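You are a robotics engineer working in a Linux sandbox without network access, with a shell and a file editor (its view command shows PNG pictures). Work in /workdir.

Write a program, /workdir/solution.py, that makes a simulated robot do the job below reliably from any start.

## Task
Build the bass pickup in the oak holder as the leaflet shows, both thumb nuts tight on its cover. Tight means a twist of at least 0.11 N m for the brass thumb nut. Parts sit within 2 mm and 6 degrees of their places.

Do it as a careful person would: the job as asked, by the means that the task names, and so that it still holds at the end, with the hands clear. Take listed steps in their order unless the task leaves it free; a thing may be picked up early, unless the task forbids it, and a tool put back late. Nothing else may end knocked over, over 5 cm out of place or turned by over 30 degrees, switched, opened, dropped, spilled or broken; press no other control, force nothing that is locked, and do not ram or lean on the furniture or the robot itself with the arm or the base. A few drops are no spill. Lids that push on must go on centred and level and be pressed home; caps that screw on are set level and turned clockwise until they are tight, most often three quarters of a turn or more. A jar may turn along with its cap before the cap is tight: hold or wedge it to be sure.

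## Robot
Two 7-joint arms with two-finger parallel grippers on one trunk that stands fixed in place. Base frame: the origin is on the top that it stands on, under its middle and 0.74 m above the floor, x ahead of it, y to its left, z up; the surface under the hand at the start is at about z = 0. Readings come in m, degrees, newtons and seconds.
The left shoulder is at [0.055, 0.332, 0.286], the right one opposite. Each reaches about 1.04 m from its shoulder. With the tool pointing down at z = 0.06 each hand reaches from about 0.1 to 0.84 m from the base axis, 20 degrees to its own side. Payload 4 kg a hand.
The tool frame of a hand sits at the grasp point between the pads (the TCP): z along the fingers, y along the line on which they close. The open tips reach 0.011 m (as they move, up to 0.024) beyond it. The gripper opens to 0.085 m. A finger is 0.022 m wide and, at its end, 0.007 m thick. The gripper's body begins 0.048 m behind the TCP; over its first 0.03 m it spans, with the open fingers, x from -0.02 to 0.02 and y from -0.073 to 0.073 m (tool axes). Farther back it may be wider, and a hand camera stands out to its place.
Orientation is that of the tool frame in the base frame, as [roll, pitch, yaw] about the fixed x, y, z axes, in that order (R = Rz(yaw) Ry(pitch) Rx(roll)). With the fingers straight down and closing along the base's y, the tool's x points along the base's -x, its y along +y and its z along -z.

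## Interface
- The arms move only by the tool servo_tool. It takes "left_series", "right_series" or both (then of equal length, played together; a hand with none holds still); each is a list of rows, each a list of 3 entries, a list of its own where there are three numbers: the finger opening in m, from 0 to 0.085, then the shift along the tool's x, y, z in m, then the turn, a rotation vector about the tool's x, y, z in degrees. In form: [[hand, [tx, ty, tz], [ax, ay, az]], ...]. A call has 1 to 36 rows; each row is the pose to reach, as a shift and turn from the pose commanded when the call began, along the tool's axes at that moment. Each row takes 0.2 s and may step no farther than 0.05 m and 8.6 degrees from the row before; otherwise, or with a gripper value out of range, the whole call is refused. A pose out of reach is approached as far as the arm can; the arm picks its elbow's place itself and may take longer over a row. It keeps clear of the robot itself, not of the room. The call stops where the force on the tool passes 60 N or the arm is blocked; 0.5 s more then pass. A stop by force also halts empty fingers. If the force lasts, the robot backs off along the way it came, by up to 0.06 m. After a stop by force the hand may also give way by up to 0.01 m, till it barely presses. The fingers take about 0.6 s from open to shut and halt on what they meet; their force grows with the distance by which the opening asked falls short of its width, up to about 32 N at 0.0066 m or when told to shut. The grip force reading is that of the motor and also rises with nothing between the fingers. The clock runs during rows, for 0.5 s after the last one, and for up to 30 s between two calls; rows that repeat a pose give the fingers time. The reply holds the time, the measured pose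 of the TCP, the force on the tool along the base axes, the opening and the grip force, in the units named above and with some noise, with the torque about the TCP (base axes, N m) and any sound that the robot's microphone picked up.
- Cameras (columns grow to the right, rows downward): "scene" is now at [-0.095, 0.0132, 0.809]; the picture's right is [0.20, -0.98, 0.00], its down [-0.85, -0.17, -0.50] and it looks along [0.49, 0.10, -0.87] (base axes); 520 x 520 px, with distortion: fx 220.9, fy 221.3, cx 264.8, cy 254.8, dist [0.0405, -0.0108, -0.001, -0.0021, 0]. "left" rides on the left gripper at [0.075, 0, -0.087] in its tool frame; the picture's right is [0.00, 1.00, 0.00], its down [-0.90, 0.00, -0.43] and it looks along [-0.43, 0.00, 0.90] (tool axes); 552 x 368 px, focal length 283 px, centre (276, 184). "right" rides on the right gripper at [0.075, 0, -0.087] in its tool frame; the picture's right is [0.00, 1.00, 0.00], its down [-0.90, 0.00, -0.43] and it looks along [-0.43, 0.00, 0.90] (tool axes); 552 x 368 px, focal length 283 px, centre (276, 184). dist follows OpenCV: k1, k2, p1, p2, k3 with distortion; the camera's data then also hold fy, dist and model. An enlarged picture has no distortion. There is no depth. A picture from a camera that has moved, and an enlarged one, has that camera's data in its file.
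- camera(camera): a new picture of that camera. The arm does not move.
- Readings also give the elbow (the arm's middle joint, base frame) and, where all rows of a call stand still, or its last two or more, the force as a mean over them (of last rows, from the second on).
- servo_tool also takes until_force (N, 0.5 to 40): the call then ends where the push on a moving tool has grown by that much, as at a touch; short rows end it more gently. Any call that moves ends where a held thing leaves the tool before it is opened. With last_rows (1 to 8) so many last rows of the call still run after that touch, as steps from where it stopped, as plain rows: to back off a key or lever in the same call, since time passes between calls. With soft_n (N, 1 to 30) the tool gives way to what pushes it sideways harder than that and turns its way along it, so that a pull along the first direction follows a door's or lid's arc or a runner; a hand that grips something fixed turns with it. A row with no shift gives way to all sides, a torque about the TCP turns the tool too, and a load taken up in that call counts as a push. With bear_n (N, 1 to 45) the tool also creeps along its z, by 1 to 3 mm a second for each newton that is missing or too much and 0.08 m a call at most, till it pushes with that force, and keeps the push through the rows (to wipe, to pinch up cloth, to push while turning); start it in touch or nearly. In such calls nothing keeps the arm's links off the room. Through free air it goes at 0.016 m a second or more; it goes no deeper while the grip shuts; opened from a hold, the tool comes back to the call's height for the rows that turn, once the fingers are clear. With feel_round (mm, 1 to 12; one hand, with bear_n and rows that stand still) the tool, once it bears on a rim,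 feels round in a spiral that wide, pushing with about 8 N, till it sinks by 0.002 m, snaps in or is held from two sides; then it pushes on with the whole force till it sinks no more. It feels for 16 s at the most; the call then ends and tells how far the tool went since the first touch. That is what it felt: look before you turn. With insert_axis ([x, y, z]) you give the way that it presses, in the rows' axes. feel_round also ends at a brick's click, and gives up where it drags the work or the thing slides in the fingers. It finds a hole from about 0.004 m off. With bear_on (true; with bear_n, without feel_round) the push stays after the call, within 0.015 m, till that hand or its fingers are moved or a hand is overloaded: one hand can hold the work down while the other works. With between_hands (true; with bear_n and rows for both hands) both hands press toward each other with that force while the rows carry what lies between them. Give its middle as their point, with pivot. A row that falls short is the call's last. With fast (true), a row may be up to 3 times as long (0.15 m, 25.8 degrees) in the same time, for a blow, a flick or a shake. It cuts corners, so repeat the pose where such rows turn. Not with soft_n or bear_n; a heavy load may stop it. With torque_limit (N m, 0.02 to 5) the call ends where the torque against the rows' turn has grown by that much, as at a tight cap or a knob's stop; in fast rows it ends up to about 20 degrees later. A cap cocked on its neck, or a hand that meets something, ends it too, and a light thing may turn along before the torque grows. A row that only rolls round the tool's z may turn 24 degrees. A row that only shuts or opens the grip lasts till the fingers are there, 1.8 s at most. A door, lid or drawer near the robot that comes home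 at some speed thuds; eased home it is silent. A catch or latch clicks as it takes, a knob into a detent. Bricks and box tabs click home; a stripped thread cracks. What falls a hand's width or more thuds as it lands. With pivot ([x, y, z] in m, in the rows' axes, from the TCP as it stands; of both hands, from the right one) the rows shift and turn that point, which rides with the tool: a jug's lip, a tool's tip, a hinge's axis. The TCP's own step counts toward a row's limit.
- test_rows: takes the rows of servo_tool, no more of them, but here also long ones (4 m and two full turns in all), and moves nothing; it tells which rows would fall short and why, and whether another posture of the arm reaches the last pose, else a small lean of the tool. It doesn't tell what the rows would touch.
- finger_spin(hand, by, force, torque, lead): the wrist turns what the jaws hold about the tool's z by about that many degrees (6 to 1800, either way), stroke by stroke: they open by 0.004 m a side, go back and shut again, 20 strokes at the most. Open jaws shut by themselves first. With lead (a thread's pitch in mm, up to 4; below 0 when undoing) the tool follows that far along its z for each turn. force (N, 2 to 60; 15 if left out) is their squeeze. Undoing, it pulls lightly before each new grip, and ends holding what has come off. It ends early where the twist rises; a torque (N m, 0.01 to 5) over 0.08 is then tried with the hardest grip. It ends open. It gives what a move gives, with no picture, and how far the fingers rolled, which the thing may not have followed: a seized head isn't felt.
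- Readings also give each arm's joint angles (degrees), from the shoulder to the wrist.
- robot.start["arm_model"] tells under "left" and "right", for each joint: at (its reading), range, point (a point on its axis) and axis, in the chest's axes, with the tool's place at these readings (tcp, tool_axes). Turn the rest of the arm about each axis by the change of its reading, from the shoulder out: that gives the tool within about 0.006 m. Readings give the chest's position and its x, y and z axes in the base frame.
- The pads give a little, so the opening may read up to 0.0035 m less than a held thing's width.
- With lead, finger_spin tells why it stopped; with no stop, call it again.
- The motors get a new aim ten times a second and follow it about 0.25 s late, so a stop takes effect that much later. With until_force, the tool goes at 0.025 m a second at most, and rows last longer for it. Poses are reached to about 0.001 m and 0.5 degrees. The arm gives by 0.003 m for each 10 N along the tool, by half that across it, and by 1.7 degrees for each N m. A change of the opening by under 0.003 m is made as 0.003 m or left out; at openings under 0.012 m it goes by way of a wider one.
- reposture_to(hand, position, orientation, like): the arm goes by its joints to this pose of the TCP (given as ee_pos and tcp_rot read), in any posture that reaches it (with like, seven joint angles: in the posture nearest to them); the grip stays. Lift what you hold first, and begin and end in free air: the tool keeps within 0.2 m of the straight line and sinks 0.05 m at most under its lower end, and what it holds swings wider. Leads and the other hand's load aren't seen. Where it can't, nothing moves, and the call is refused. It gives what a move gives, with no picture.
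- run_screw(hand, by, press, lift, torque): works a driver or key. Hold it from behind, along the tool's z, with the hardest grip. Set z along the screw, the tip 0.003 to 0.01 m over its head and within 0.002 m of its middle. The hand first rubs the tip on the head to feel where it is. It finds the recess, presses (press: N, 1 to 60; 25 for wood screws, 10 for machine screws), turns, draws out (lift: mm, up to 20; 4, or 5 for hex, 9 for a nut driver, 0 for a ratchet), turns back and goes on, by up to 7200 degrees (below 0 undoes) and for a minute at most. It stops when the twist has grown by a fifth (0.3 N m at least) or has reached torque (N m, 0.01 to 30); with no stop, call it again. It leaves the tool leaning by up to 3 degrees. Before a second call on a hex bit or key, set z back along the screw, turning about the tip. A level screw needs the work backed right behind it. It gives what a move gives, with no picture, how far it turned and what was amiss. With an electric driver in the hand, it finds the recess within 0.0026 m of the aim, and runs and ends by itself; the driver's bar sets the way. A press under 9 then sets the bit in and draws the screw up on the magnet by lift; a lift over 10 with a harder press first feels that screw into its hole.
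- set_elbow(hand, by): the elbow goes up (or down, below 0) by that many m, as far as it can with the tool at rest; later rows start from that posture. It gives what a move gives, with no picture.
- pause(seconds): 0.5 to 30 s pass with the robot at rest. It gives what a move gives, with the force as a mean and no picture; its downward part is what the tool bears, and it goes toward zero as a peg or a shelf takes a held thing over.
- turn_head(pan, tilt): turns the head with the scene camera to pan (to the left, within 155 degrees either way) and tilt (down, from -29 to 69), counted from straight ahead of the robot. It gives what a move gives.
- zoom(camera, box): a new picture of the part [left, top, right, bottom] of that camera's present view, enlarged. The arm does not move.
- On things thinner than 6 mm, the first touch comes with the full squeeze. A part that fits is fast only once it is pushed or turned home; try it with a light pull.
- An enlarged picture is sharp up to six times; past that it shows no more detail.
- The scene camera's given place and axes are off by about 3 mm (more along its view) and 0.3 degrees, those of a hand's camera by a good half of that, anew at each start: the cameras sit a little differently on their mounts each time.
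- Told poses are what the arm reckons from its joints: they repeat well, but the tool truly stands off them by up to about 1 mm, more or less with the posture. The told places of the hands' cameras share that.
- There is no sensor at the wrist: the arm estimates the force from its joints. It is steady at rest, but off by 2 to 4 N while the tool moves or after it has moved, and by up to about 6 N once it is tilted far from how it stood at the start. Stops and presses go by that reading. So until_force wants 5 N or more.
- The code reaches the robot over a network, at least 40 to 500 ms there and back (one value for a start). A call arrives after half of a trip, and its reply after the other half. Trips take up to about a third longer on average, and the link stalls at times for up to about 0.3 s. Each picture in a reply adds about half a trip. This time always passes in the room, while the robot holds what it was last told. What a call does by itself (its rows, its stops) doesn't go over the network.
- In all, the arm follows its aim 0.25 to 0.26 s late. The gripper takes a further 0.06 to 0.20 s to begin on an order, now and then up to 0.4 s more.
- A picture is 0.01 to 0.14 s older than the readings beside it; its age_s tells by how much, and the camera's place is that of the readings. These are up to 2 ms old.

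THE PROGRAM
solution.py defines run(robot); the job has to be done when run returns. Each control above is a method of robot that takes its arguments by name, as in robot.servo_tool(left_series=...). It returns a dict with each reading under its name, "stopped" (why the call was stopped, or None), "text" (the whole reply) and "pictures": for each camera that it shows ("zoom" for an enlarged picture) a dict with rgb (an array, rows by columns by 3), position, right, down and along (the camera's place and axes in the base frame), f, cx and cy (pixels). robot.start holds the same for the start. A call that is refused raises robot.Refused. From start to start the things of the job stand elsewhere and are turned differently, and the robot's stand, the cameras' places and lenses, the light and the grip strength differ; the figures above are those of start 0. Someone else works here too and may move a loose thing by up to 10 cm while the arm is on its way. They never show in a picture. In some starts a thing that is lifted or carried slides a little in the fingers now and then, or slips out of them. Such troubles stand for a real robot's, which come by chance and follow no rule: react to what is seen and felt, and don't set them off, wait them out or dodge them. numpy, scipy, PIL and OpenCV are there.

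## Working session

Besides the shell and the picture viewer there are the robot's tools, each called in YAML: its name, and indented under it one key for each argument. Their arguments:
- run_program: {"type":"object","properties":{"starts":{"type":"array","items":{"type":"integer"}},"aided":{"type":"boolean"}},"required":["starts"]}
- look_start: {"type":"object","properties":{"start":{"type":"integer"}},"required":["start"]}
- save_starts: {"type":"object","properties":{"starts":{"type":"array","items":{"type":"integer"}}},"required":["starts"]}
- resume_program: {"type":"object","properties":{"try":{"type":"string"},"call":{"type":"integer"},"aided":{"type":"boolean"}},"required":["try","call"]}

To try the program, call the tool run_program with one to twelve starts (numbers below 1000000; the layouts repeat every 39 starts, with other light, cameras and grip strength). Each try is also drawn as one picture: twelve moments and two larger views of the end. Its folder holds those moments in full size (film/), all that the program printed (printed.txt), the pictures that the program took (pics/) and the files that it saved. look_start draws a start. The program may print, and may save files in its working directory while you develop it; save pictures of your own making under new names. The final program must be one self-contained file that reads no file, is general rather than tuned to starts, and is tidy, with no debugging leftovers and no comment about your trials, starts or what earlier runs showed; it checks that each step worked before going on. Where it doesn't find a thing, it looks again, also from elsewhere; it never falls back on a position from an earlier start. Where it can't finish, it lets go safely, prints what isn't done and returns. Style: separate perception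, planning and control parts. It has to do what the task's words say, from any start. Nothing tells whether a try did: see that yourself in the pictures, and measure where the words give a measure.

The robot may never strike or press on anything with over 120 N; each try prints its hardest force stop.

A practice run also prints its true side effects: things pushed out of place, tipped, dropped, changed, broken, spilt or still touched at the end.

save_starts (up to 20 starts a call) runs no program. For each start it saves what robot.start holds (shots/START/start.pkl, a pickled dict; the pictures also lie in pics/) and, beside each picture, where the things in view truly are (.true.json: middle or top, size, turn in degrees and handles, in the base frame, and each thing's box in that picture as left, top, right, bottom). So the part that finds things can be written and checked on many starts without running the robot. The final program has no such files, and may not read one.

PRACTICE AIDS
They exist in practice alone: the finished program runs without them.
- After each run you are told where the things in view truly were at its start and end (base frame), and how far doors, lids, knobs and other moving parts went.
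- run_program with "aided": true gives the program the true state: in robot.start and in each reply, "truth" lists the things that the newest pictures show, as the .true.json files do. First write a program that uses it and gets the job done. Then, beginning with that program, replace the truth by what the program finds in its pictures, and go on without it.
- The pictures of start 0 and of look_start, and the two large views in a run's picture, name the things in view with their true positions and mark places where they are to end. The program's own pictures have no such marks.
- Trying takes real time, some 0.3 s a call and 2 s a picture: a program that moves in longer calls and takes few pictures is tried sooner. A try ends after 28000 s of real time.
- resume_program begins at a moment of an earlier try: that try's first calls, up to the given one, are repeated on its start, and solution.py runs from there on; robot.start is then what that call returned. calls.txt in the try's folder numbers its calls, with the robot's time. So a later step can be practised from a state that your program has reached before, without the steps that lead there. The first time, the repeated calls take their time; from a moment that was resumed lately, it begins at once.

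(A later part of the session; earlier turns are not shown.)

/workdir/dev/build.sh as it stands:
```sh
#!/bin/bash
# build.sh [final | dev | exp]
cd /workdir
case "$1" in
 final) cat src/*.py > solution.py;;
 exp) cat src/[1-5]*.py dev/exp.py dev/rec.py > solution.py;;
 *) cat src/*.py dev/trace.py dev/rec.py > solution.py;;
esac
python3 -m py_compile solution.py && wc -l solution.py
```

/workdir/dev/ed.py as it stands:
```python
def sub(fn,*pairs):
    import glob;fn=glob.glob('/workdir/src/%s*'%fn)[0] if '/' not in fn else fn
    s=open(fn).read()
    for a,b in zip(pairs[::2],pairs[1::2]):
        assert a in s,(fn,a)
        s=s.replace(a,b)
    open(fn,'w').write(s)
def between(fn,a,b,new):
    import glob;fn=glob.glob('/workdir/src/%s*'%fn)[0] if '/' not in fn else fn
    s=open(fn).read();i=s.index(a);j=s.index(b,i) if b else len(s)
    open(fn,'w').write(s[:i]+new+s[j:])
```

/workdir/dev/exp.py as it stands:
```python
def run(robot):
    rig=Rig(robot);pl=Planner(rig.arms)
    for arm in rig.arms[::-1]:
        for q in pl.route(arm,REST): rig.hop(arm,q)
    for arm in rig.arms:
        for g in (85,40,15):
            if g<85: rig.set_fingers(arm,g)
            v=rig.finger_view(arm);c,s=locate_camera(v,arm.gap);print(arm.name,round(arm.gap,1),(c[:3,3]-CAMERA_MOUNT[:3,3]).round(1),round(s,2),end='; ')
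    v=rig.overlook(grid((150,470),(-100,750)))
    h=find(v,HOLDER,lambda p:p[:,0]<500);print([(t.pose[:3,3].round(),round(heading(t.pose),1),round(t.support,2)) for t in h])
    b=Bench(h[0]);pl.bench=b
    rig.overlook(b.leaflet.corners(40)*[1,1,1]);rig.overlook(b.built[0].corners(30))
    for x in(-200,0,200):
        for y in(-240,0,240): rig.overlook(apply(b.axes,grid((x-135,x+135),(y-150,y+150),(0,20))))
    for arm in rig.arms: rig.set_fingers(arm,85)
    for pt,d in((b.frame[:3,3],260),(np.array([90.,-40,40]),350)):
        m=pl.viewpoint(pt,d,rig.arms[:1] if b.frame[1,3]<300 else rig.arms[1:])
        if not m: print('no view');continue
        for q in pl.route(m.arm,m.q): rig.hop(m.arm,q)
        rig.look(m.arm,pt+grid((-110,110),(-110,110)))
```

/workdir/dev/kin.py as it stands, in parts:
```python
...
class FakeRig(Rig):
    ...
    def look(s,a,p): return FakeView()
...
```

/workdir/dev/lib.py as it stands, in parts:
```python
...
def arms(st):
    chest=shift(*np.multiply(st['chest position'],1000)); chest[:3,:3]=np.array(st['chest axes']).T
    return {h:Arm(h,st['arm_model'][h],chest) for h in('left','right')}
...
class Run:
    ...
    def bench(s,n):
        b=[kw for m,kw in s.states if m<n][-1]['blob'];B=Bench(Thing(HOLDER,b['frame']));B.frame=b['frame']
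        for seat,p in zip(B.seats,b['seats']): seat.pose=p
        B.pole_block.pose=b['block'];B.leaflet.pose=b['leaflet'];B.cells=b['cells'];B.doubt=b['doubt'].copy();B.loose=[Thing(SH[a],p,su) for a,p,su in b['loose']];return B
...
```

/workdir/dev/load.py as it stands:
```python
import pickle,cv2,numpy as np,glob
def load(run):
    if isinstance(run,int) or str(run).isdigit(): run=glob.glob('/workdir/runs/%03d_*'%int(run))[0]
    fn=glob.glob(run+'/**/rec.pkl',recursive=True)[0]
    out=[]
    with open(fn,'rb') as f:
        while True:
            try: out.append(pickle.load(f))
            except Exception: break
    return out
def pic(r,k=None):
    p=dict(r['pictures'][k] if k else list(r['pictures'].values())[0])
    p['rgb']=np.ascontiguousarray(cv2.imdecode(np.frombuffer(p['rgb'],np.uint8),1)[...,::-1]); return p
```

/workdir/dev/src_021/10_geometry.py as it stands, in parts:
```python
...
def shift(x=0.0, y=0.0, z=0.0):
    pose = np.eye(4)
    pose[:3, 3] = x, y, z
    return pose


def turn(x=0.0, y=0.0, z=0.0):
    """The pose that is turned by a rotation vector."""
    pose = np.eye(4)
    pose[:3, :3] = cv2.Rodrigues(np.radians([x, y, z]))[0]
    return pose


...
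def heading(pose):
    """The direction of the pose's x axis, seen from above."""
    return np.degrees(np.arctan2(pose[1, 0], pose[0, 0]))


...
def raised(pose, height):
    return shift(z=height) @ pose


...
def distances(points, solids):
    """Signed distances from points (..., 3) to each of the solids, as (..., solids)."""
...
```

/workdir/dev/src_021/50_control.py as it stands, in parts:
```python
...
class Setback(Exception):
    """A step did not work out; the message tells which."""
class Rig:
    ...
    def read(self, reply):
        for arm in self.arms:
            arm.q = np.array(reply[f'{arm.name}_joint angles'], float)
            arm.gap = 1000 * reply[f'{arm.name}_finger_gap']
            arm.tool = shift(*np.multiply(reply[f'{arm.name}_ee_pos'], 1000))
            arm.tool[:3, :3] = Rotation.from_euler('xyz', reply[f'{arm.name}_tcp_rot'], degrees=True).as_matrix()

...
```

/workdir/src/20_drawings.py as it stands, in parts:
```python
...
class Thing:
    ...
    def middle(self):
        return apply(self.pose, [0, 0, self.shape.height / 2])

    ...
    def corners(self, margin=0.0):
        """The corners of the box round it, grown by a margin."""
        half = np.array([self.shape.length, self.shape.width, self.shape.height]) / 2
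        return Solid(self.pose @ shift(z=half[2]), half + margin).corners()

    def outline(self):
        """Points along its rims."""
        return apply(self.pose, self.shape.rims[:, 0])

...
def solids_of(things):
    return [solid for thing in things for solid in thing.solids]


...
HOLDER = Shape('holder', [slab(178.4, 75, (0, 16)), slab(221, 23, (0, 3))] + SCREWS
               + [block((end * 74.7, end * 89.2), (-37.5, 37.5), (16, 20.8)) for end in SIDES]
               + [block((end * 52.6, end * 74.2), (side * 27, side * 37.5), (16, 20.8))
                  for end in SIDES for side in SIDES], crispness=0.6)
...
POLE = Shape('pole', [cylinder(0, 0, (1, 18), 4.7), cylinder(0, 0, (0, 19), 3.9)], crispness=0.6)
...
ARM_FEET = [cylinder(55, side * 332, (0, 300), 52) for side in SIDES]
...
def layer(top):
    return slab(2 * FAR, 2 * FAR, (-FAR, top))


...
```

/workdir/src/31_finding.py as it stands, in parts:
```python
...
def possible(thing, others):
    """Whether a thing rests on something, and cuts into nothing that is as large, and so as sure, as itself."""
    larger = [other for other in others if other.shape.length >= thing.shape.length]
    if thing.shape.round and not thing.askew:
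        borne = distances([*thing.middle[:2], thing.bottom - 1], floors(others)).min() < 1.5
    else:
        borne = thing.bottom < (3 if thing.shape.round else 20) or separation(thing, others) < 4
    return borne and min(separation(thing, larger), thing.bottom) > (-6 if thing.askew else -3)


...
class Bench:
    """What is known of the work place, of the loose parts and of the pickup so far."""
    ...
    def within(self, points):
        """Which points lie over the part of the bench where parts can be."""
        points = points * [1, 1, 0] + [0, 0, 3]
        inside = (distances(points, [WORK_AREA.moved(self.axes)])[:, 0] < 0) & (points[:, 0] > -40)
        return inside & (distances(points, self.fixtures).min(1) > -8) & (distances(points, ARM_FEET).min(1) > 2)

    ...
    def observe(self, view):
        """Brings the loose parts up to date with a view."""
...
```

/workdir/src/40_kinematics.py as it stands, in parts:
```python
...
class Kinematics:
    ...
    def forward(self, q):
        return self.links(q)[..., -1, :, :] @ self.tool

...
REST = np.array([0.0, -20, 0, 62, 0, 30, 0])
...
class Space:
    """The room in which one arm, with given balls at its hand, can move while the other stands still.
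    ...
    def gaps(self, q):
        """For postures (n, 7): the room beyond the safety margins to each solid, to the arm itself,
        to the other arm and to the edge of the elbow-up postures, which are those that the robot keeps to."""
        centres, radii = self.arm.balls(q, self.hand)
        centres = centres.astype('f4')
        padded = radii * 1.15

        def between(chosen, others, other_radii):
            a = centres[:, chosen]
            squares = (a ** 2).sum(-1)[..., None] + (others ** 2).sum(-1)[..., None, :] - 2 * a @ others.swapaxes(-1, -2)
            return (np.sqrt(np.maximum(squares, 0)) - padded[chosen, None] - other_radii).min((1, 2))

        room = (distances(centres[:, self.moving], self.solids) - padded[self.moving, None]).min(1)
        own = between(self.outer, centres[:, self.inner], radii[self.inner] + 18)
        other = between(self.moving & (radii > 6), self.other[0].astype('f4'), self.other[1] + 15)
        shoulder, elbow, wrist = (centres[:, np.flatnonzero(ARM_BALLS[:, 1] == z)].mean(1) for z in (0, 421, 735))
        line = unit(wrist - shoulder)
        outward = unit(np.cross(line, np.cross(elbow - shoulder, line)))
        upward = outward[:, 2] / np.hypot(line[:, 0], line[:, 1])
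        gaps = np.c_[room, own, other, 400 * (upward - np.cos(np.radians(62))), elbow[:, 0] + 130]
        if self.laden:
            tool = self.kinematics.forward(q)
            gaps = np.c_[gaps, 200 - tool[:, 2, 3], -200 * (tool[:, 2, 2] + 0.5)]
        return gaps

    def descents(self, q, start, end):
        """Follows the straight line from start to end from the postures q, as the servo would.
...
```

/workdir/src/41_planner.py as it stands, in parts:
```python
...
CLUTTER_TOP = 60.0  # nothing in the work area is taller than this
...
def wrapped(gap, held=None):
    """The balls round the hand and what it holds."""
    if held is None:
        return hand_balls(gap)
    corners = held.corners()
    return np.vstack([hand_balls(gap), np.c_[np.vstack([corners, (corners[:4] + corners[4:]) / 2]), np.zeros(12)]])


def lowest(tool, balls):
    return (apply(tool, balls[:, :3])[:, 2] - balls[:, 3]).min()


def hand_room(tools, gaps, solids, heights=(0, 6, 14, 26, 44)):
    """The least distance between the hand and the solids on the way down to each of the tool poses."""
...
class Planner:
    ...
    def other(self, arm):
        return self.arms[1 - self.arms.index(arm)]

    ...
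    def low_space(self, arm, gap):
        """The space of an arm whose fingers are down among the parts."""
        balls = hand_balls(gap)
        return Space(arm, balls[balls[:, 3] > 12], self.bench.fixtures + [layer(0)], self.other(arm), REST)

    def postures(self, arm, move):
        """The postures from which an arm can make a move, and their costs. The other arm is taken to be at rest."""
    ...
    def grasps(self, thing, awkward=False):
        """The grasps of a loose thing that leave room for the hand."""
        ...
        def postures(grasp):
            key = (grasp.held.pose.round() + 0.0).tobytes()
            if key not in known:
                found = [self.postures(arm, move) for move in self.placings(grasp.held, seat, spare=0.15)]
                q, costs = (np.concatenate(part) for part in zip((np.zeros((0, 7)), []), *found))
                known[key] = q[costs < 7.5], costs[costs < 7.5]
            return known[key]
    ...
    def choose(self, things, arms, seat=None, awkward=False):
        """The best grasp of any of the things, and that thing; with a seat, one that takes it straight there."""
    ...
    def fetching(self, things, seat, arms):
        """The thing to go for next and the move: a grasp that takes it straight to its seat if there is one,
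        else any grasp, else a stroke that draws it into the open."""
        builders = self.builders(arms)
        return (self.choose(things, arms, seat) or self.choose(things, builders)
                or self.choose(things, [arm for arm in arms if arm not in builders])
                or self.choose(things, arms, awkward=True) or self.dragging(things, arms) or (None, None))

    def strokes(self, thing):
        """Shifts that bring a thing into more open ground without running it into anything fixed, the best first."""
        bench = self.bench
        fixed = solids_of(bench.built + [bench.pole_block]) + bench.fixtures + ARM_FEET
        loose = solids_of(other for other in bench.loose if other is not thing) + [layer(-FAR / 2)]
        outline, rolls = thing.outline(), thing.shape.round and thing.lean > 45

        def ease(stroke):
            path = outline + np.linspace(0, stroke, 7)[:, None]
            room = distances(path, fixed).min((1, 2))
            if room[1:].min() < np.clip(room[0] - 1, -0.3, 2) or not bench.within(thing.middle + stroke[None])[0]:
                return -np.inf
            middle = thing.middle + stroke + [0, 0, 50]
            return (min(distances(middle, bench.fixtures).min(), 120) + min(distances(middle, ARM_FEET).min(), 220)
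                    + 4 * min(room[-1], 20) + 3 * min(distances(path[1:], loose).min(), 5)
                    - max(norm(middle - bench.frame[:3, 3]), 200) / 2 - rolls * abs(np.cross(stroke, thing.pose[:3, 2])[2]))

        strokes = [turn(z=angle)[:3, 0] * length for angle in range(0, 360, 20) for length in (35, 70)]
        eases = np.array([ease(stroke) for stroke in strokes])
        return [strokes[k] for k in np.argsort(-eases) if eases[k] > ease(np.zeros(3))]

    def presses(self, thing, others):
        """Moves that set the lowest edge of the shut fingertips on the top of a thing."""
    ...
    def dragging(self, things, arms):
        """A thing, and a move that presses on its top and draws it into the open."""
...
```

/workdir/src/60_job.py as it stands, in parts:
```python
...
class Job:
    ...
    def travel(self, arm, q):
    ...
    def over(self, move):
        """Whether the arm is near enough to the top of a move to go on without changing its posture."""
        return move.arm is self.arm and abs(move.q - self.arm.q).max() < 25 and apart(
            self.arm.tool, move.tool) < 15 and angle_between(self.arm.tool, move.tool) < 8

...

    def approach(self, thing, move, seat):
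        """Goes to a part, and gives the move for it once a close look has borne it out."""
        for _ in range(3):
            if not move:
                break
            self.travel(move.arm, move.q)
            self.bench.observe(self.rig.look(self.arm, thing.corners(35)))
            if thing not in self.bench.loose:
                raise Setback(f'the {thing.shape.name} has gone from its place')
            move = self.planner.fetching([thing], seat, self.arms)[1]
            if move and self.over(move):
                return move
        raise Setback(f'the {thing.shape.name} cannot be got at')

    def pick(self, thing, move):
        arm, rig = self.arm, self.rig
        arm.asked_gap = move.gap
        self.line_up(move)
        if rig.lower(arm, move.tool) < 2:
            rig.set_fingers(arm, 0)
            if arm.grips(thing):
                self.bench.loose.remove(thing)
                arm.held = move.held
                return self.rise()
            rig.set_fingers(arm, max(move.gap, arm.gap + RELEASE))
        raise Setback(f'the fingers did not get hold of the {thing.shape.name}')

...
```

```bash
cd /workdir; export OMP_NUM_THREADS=1 OPENBLAS_NUM_THREADS=1; cat > /tmp/e.py <<'E'
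exec(open('/workdir/dev/ed.py').read())
sub('31',"(3 if thing.shape.round else 20)","(3 if thing.shape.round else 10)")
sub('41','''    def strokes(self, thing):''','''    def adapted(self, move, before, thing):
        """The move that was planned for a thing, if that is nearly where it was thought to be and the hand nearly fits."""
        tool = shift(*(thing.middle - before.middle)[:2]) @ move.tool
        others = solids_of(other for other in self.bench.things if other is not thing)
        near = distances(thing.outline(), before.solids).min(1).max() < 3
        return replace(move, tool=tool) if near and hand_room([tool], move.gap, others)[0] > -1.5 else None

    def strokes(self, thing):''')
between('60','    def approach','    def pick','''    def approach(self, thing, move, seat):
        """Goes to a part, and gives the move for it once a close look has borne it out."""
        for visit in range(3):
            if not move:
                break
            before = replace(thing)
            self.travel(move.arm, move.q)
            self.bench.observe(self.rig.look(self.arm, thing.corners(35)))
            if thing not in self.bench.loose:
                raise Setback(f'the {thing.shape.name} has gone from its place')
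            adapted, move = self.planner.adapted(move, before, thing), self.planner.fetching([thing], seat, self.arms)[1]
            if move and self.over(move):
                return move
            if adapted and (visit or not move):
                return adapted
        raise Setback(f'the {thing.shape.name} cannot be got at')

''')
E
python3 /tmp/e.py; cat > /tmp/a.py <<'E'
exec(open('/workdir/dev/lib.py').read())
R=Run('022_7');B=R.bench(326);A=arms(R.calls[0][2]);AR=[A['right'],A['left']]
for a in AR: a.q=REST.copy();a.tool=a.aim=a.kinematics.forward(a.q)
P=Planner(AR);P.bench=B;t=[t for t in B.loose if t.shape is POLE][0];print(t.middle,[(x.shape.name,x.middle) for x in B.loose])
others=solids_of(o for o in B.things if o is not t)+B.fixtures
for name,moves in (('grasp',P.grasps(t)),('awk',P.grasps(t,True)),('press',P.presses(t,others))):
  for a in AR:
    rows=[]
    for m in moves:
        above=raised(m.tool,max(0,m.hover-lowest(m.tool,wrapped(min(m.gap,30),m.held))));q=a.kinematics.postures(above)
        if not len(q): continue
        G=[Space(a,wrapped(g),B.fixtures+[layer(CLUTTER_TOP-8)],P.other(a),REST).gaps(q) for g in (85,m.gap)]
        _,room,slack=P.low_space(a,m.gap).descents(q,above,m.tool)
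        for k in range(len(q)): rows.append((min(G[0][k].min(),room[k],slack[k]-3),min(G[1][k].min(),room[k],slack[k]-3),G[0][k].argmin()-G[0].shape[1],room[k],slack[k],np.degrees(np.arcsin(m.tool[2,0])),heading(m.tool)))
    rows=np.array(rows).reshape(-1,7);print(name,a.name,len(moves),len(rows))
    if len(rows): print(rows[np.argsort(-rows[:,0])[:2]],'\n',rows[np.argsort(-rows[:,1])[:2]])
E
python3 /tmp/a.py
```

```text
[ 56.  412.4   9.5] [('cover', array([361. , -21.5,  12. ])), ('thumb nut', array([ 59.5, 162.5,   6. ])), ('thumb nut', array([448.2,  72.1,   6. ])), ('pole', array([ 56. , 412.4,   9.5]))]
grasp right 216 1172
[[-55.7 -43.5  -3.  -43.5   9.  -42.  -15.1]
 [-55.7 -43.5  -3.  -43.5   9.2 -42.  -15.1]] 
 [[-55.7 -43.5  -3.  -43.5   7.6  42.  164.9]
 [-55.7 -43.5  -3.  -43.5   7.6 -42.  -15.1]]
grasp left 216 359
[[ -1.   -1.  -18.    1.4   2.  -30.   74.9]
 [ -1.1  -1.1 -18.    2.2   1.9 -30.   74.9]] 
 [[ -1.   -1.  -18.    1.4   2.  -30.   74.9]
 [ -1.1  -1.1 -18.    2.2   1.9 -30.   74.9]]
awk right 432 2373
[[-52.3 -38.8  -3.  -38.8   9.8 -42.  -15.1]
 [-52.3 -38.8  -3.  -38.8   9.7 -42.  -15.1]] 
 [[-52.3 -38.8  -3.  -38.8   7.5  42.  164.9]
 [-52.3 -38.8  -3.  -38.8   7.4 -42.  -15.1]]
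awk left 432 727
[[ -1.1  -1.1  -4.    5.5   1.9 -30.   59.9]
 [ -1.2  -1.2  -4.    5.7   1.8 -30.   59.9]] 
 [[ -2.5   0.1  -4.    5.6   7.9 -42.   44.9]
 [ -2.5   0.1  -4.    7.1   7.2 -42.   44.9]]
press right 312 1893
[[-17.5 -17.5  -3.  -17.5   6.4   0.   75. ]
 [-17.5 -17.5  -3.  -17.5   6.5   0.   75. ]] 
 [[-17.5 -17.5  -3.  -17.5   8.9   0.   75. ]
 [-17.5 -17.5  -3.  -17.5   6.4   0.   75. ]]
press left 312 1012
[[ -3.2  -4.6  -4.    7.7   3.3 -35.  120. ]
 [ -4.1  -0.8  -4.   -0.8   4.3  -0.  -75. ]] 
 [[ -5.2   0.5  -4.    5.    8.2  -0.  -60. ]
 [ -5.2   0.5  -4.    5.    7.8  -0.  -60. ]]
```

```bash
cd /workdir; export OMP_NUM_THREADS=1 OPENBLAS_NUM_THREADS=1; sed -i 's/radii\[self.inner\] + 18)/radii[self.inner] + 14)/' src/40_kinematics.py; cat > dev/reachmap.py <<'E'
exec(open('/workdir/dev/lib.py').read())
import multiprocessing as mp
R=Run('022_7');A=arms(R.calls[0][2]);AR=[A['left'],A['right']]
for a in AR: a.q=REST.copy();a.tool=a.aim=a.kinematics.forward(a.q)
def cell(a):
    h,x,y=a;B=Bench(Thing(HOLDER,shift(*h)@turn(z=90)));P=Planner(AR);P.bench=B;t=Thing(POLE,shift(x,y));B.loose=[t]
    if distances(t.middle,ARM_FEET+solids_of(B.built+[B.pole_block])).min()<10 or not B.within(t.middle[None])[0]: return ' '
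    if P.choose([t],AR): return '.'
    if P.choose([t],AR,awkward=True): return 'a'
    return 'd' if P.dragging([t],AR) else 'X'
if __name__=='__main__':
    H=[(334,277),(284,177),(334,477)];xs=range(146,-30,-18);ys=range(502,200,-18);out=[]
    for h in H:
        r=mp.Pool(2).map(cell,[(h,x,y) for x in xs for y in ys],4);out.append([''.join(r[i*len(ys):(i+1)*len(ys)]) for i in range(len(xs))])
    for x,*rows in zip(xs,*out): print('%4d'%x,' | '.join(rows))
E
time timeout 580 python3 dev/reachmap.py; python3 - <<'E'
import pickle,numpy as np
L=pickle.load(open('/workdir/dev/layouts.pkl','rb'))
o=[]
for k,(h,P) in enumerate(L):
    for n,c,y,t in P:
        d=min(np.hypot(c[0]-55,c[1]-s*332) for s in(1,-1))
        if d<130: o.append((round(d),k,n[-4:],int(c[0]),int(c[1]),int(h[1])))
print(sorted(o))
E
```

```text
 146 ................. | ................. | .................
 128 ................. | ................. | .................
 110 ........    ..... | ........    ..... | ........    .....
  92 .......      .... | .a..aaX      .... | .......      ....
  74 ......a      .... | .XXaXXX      .... | .......      ....
  56 .....aX      .... | XXXXXXX      .... | .......      ....
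  38 .....aX      .... | XXXXXXX      .... | .......      ....
  20 ......d      a... | XXXXXXX      a... | .......      a...
   2 ......dX    ..... | .aXXXXXX    ..... | ........    .....
 -16 .......dXX....... | XadXXXdXXX....... | .................
real	3m32.738s
user	6m54.704s
sys	0m1.358s
Traceback (most recent call last):
  File "<stdin>", line 4, in <module>
TypeError: cannot unpack non-iterable int object
```

```bash
cd /workdir; python3 - <<'E'
import pickle,numpy as np
L=pickle.load(open('/workdir/dev/layouts.pkl','rb'))
o=[];n=0;xs=[]
for k in range(39):
    h,P=L[k];n+=len(P)
    for nm,c,y,t in P:
        d=min(np.hypot(c[0]-55,c[1]-s*332) for s in(1,-1));xs.append(c[0])
        if d<135 or c[0]<100 and c[1]>380: o.append((round(d),k,nm[-4:],int(c[0]),int(c[1]),int(h[1])))
print(n,39*18,sorted(o));print(np.sort(xs)[:20].round())
import collections;print(collections.Counter((int(L[k][0][0]),int(round(L[k][0][1]))) for k in range(39)))
E
```

```text
597 702 [(87, 5, 'pole', 136, 364, 77), (93, 5, 'pole', 148, 338, 77), (107, 13, 'pole', 162, 338, 77), (110, 20, 'coil', 47, 442, 227), (110, 25, 'pole', 162, 307, 77), (113, 24, 'pole', 158, 285, 77), (115, 16, 'pole', 130, 245, 77), (119, 18, 'pole', 157, 271, 177), (121, 5, 'pole', 169, 291, 77), (121, 7, 'coil', 167, 379, 277), (124, 6, 'pole', 176, 361, 177), (124, 25, 'coil', 105, 219, 77), (126, 1, 'pole', 159, 261, 77), (127, 0, 'pole', 173, 380, 77), (128, 18, 'coil', 79, 458, 177), (129, 15, ' nut', 182, 311, 77), (131, 7, 'pole', 23, 459, 277), (131, 11, 'pole', 164, 259, 277), (134, 11, 'pole', 189, 333, 277), (143, 6, 'coil', 99, 468, 177), (146, 12, 'coil', 61, 478, 277), (157, 11, 'pole', 56, 489, 277), (302, 8, 'coil', 64, 634, 477), (434, 27, 'pole', 65, 766, 577)]
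[ 23.  38.  47.  56.  58.  61.  64.  65.  73.  79.  99. 101. 105. 107.
 112. 116. 117. 118. 120. 121.]
Counter({(334, 77): 19, (334, 177): 7, (334, 277): 7, (334, 477): 2, (334, -23): 1, (284, 127): 1, (284, 227): 1, (334, 577): 1})
```

```bash
cd /workdir; dev/build.sh dev; python3 -c "import ast;ast.parse(open('solution.py').read())"
```

```text
2303 solution.py
```

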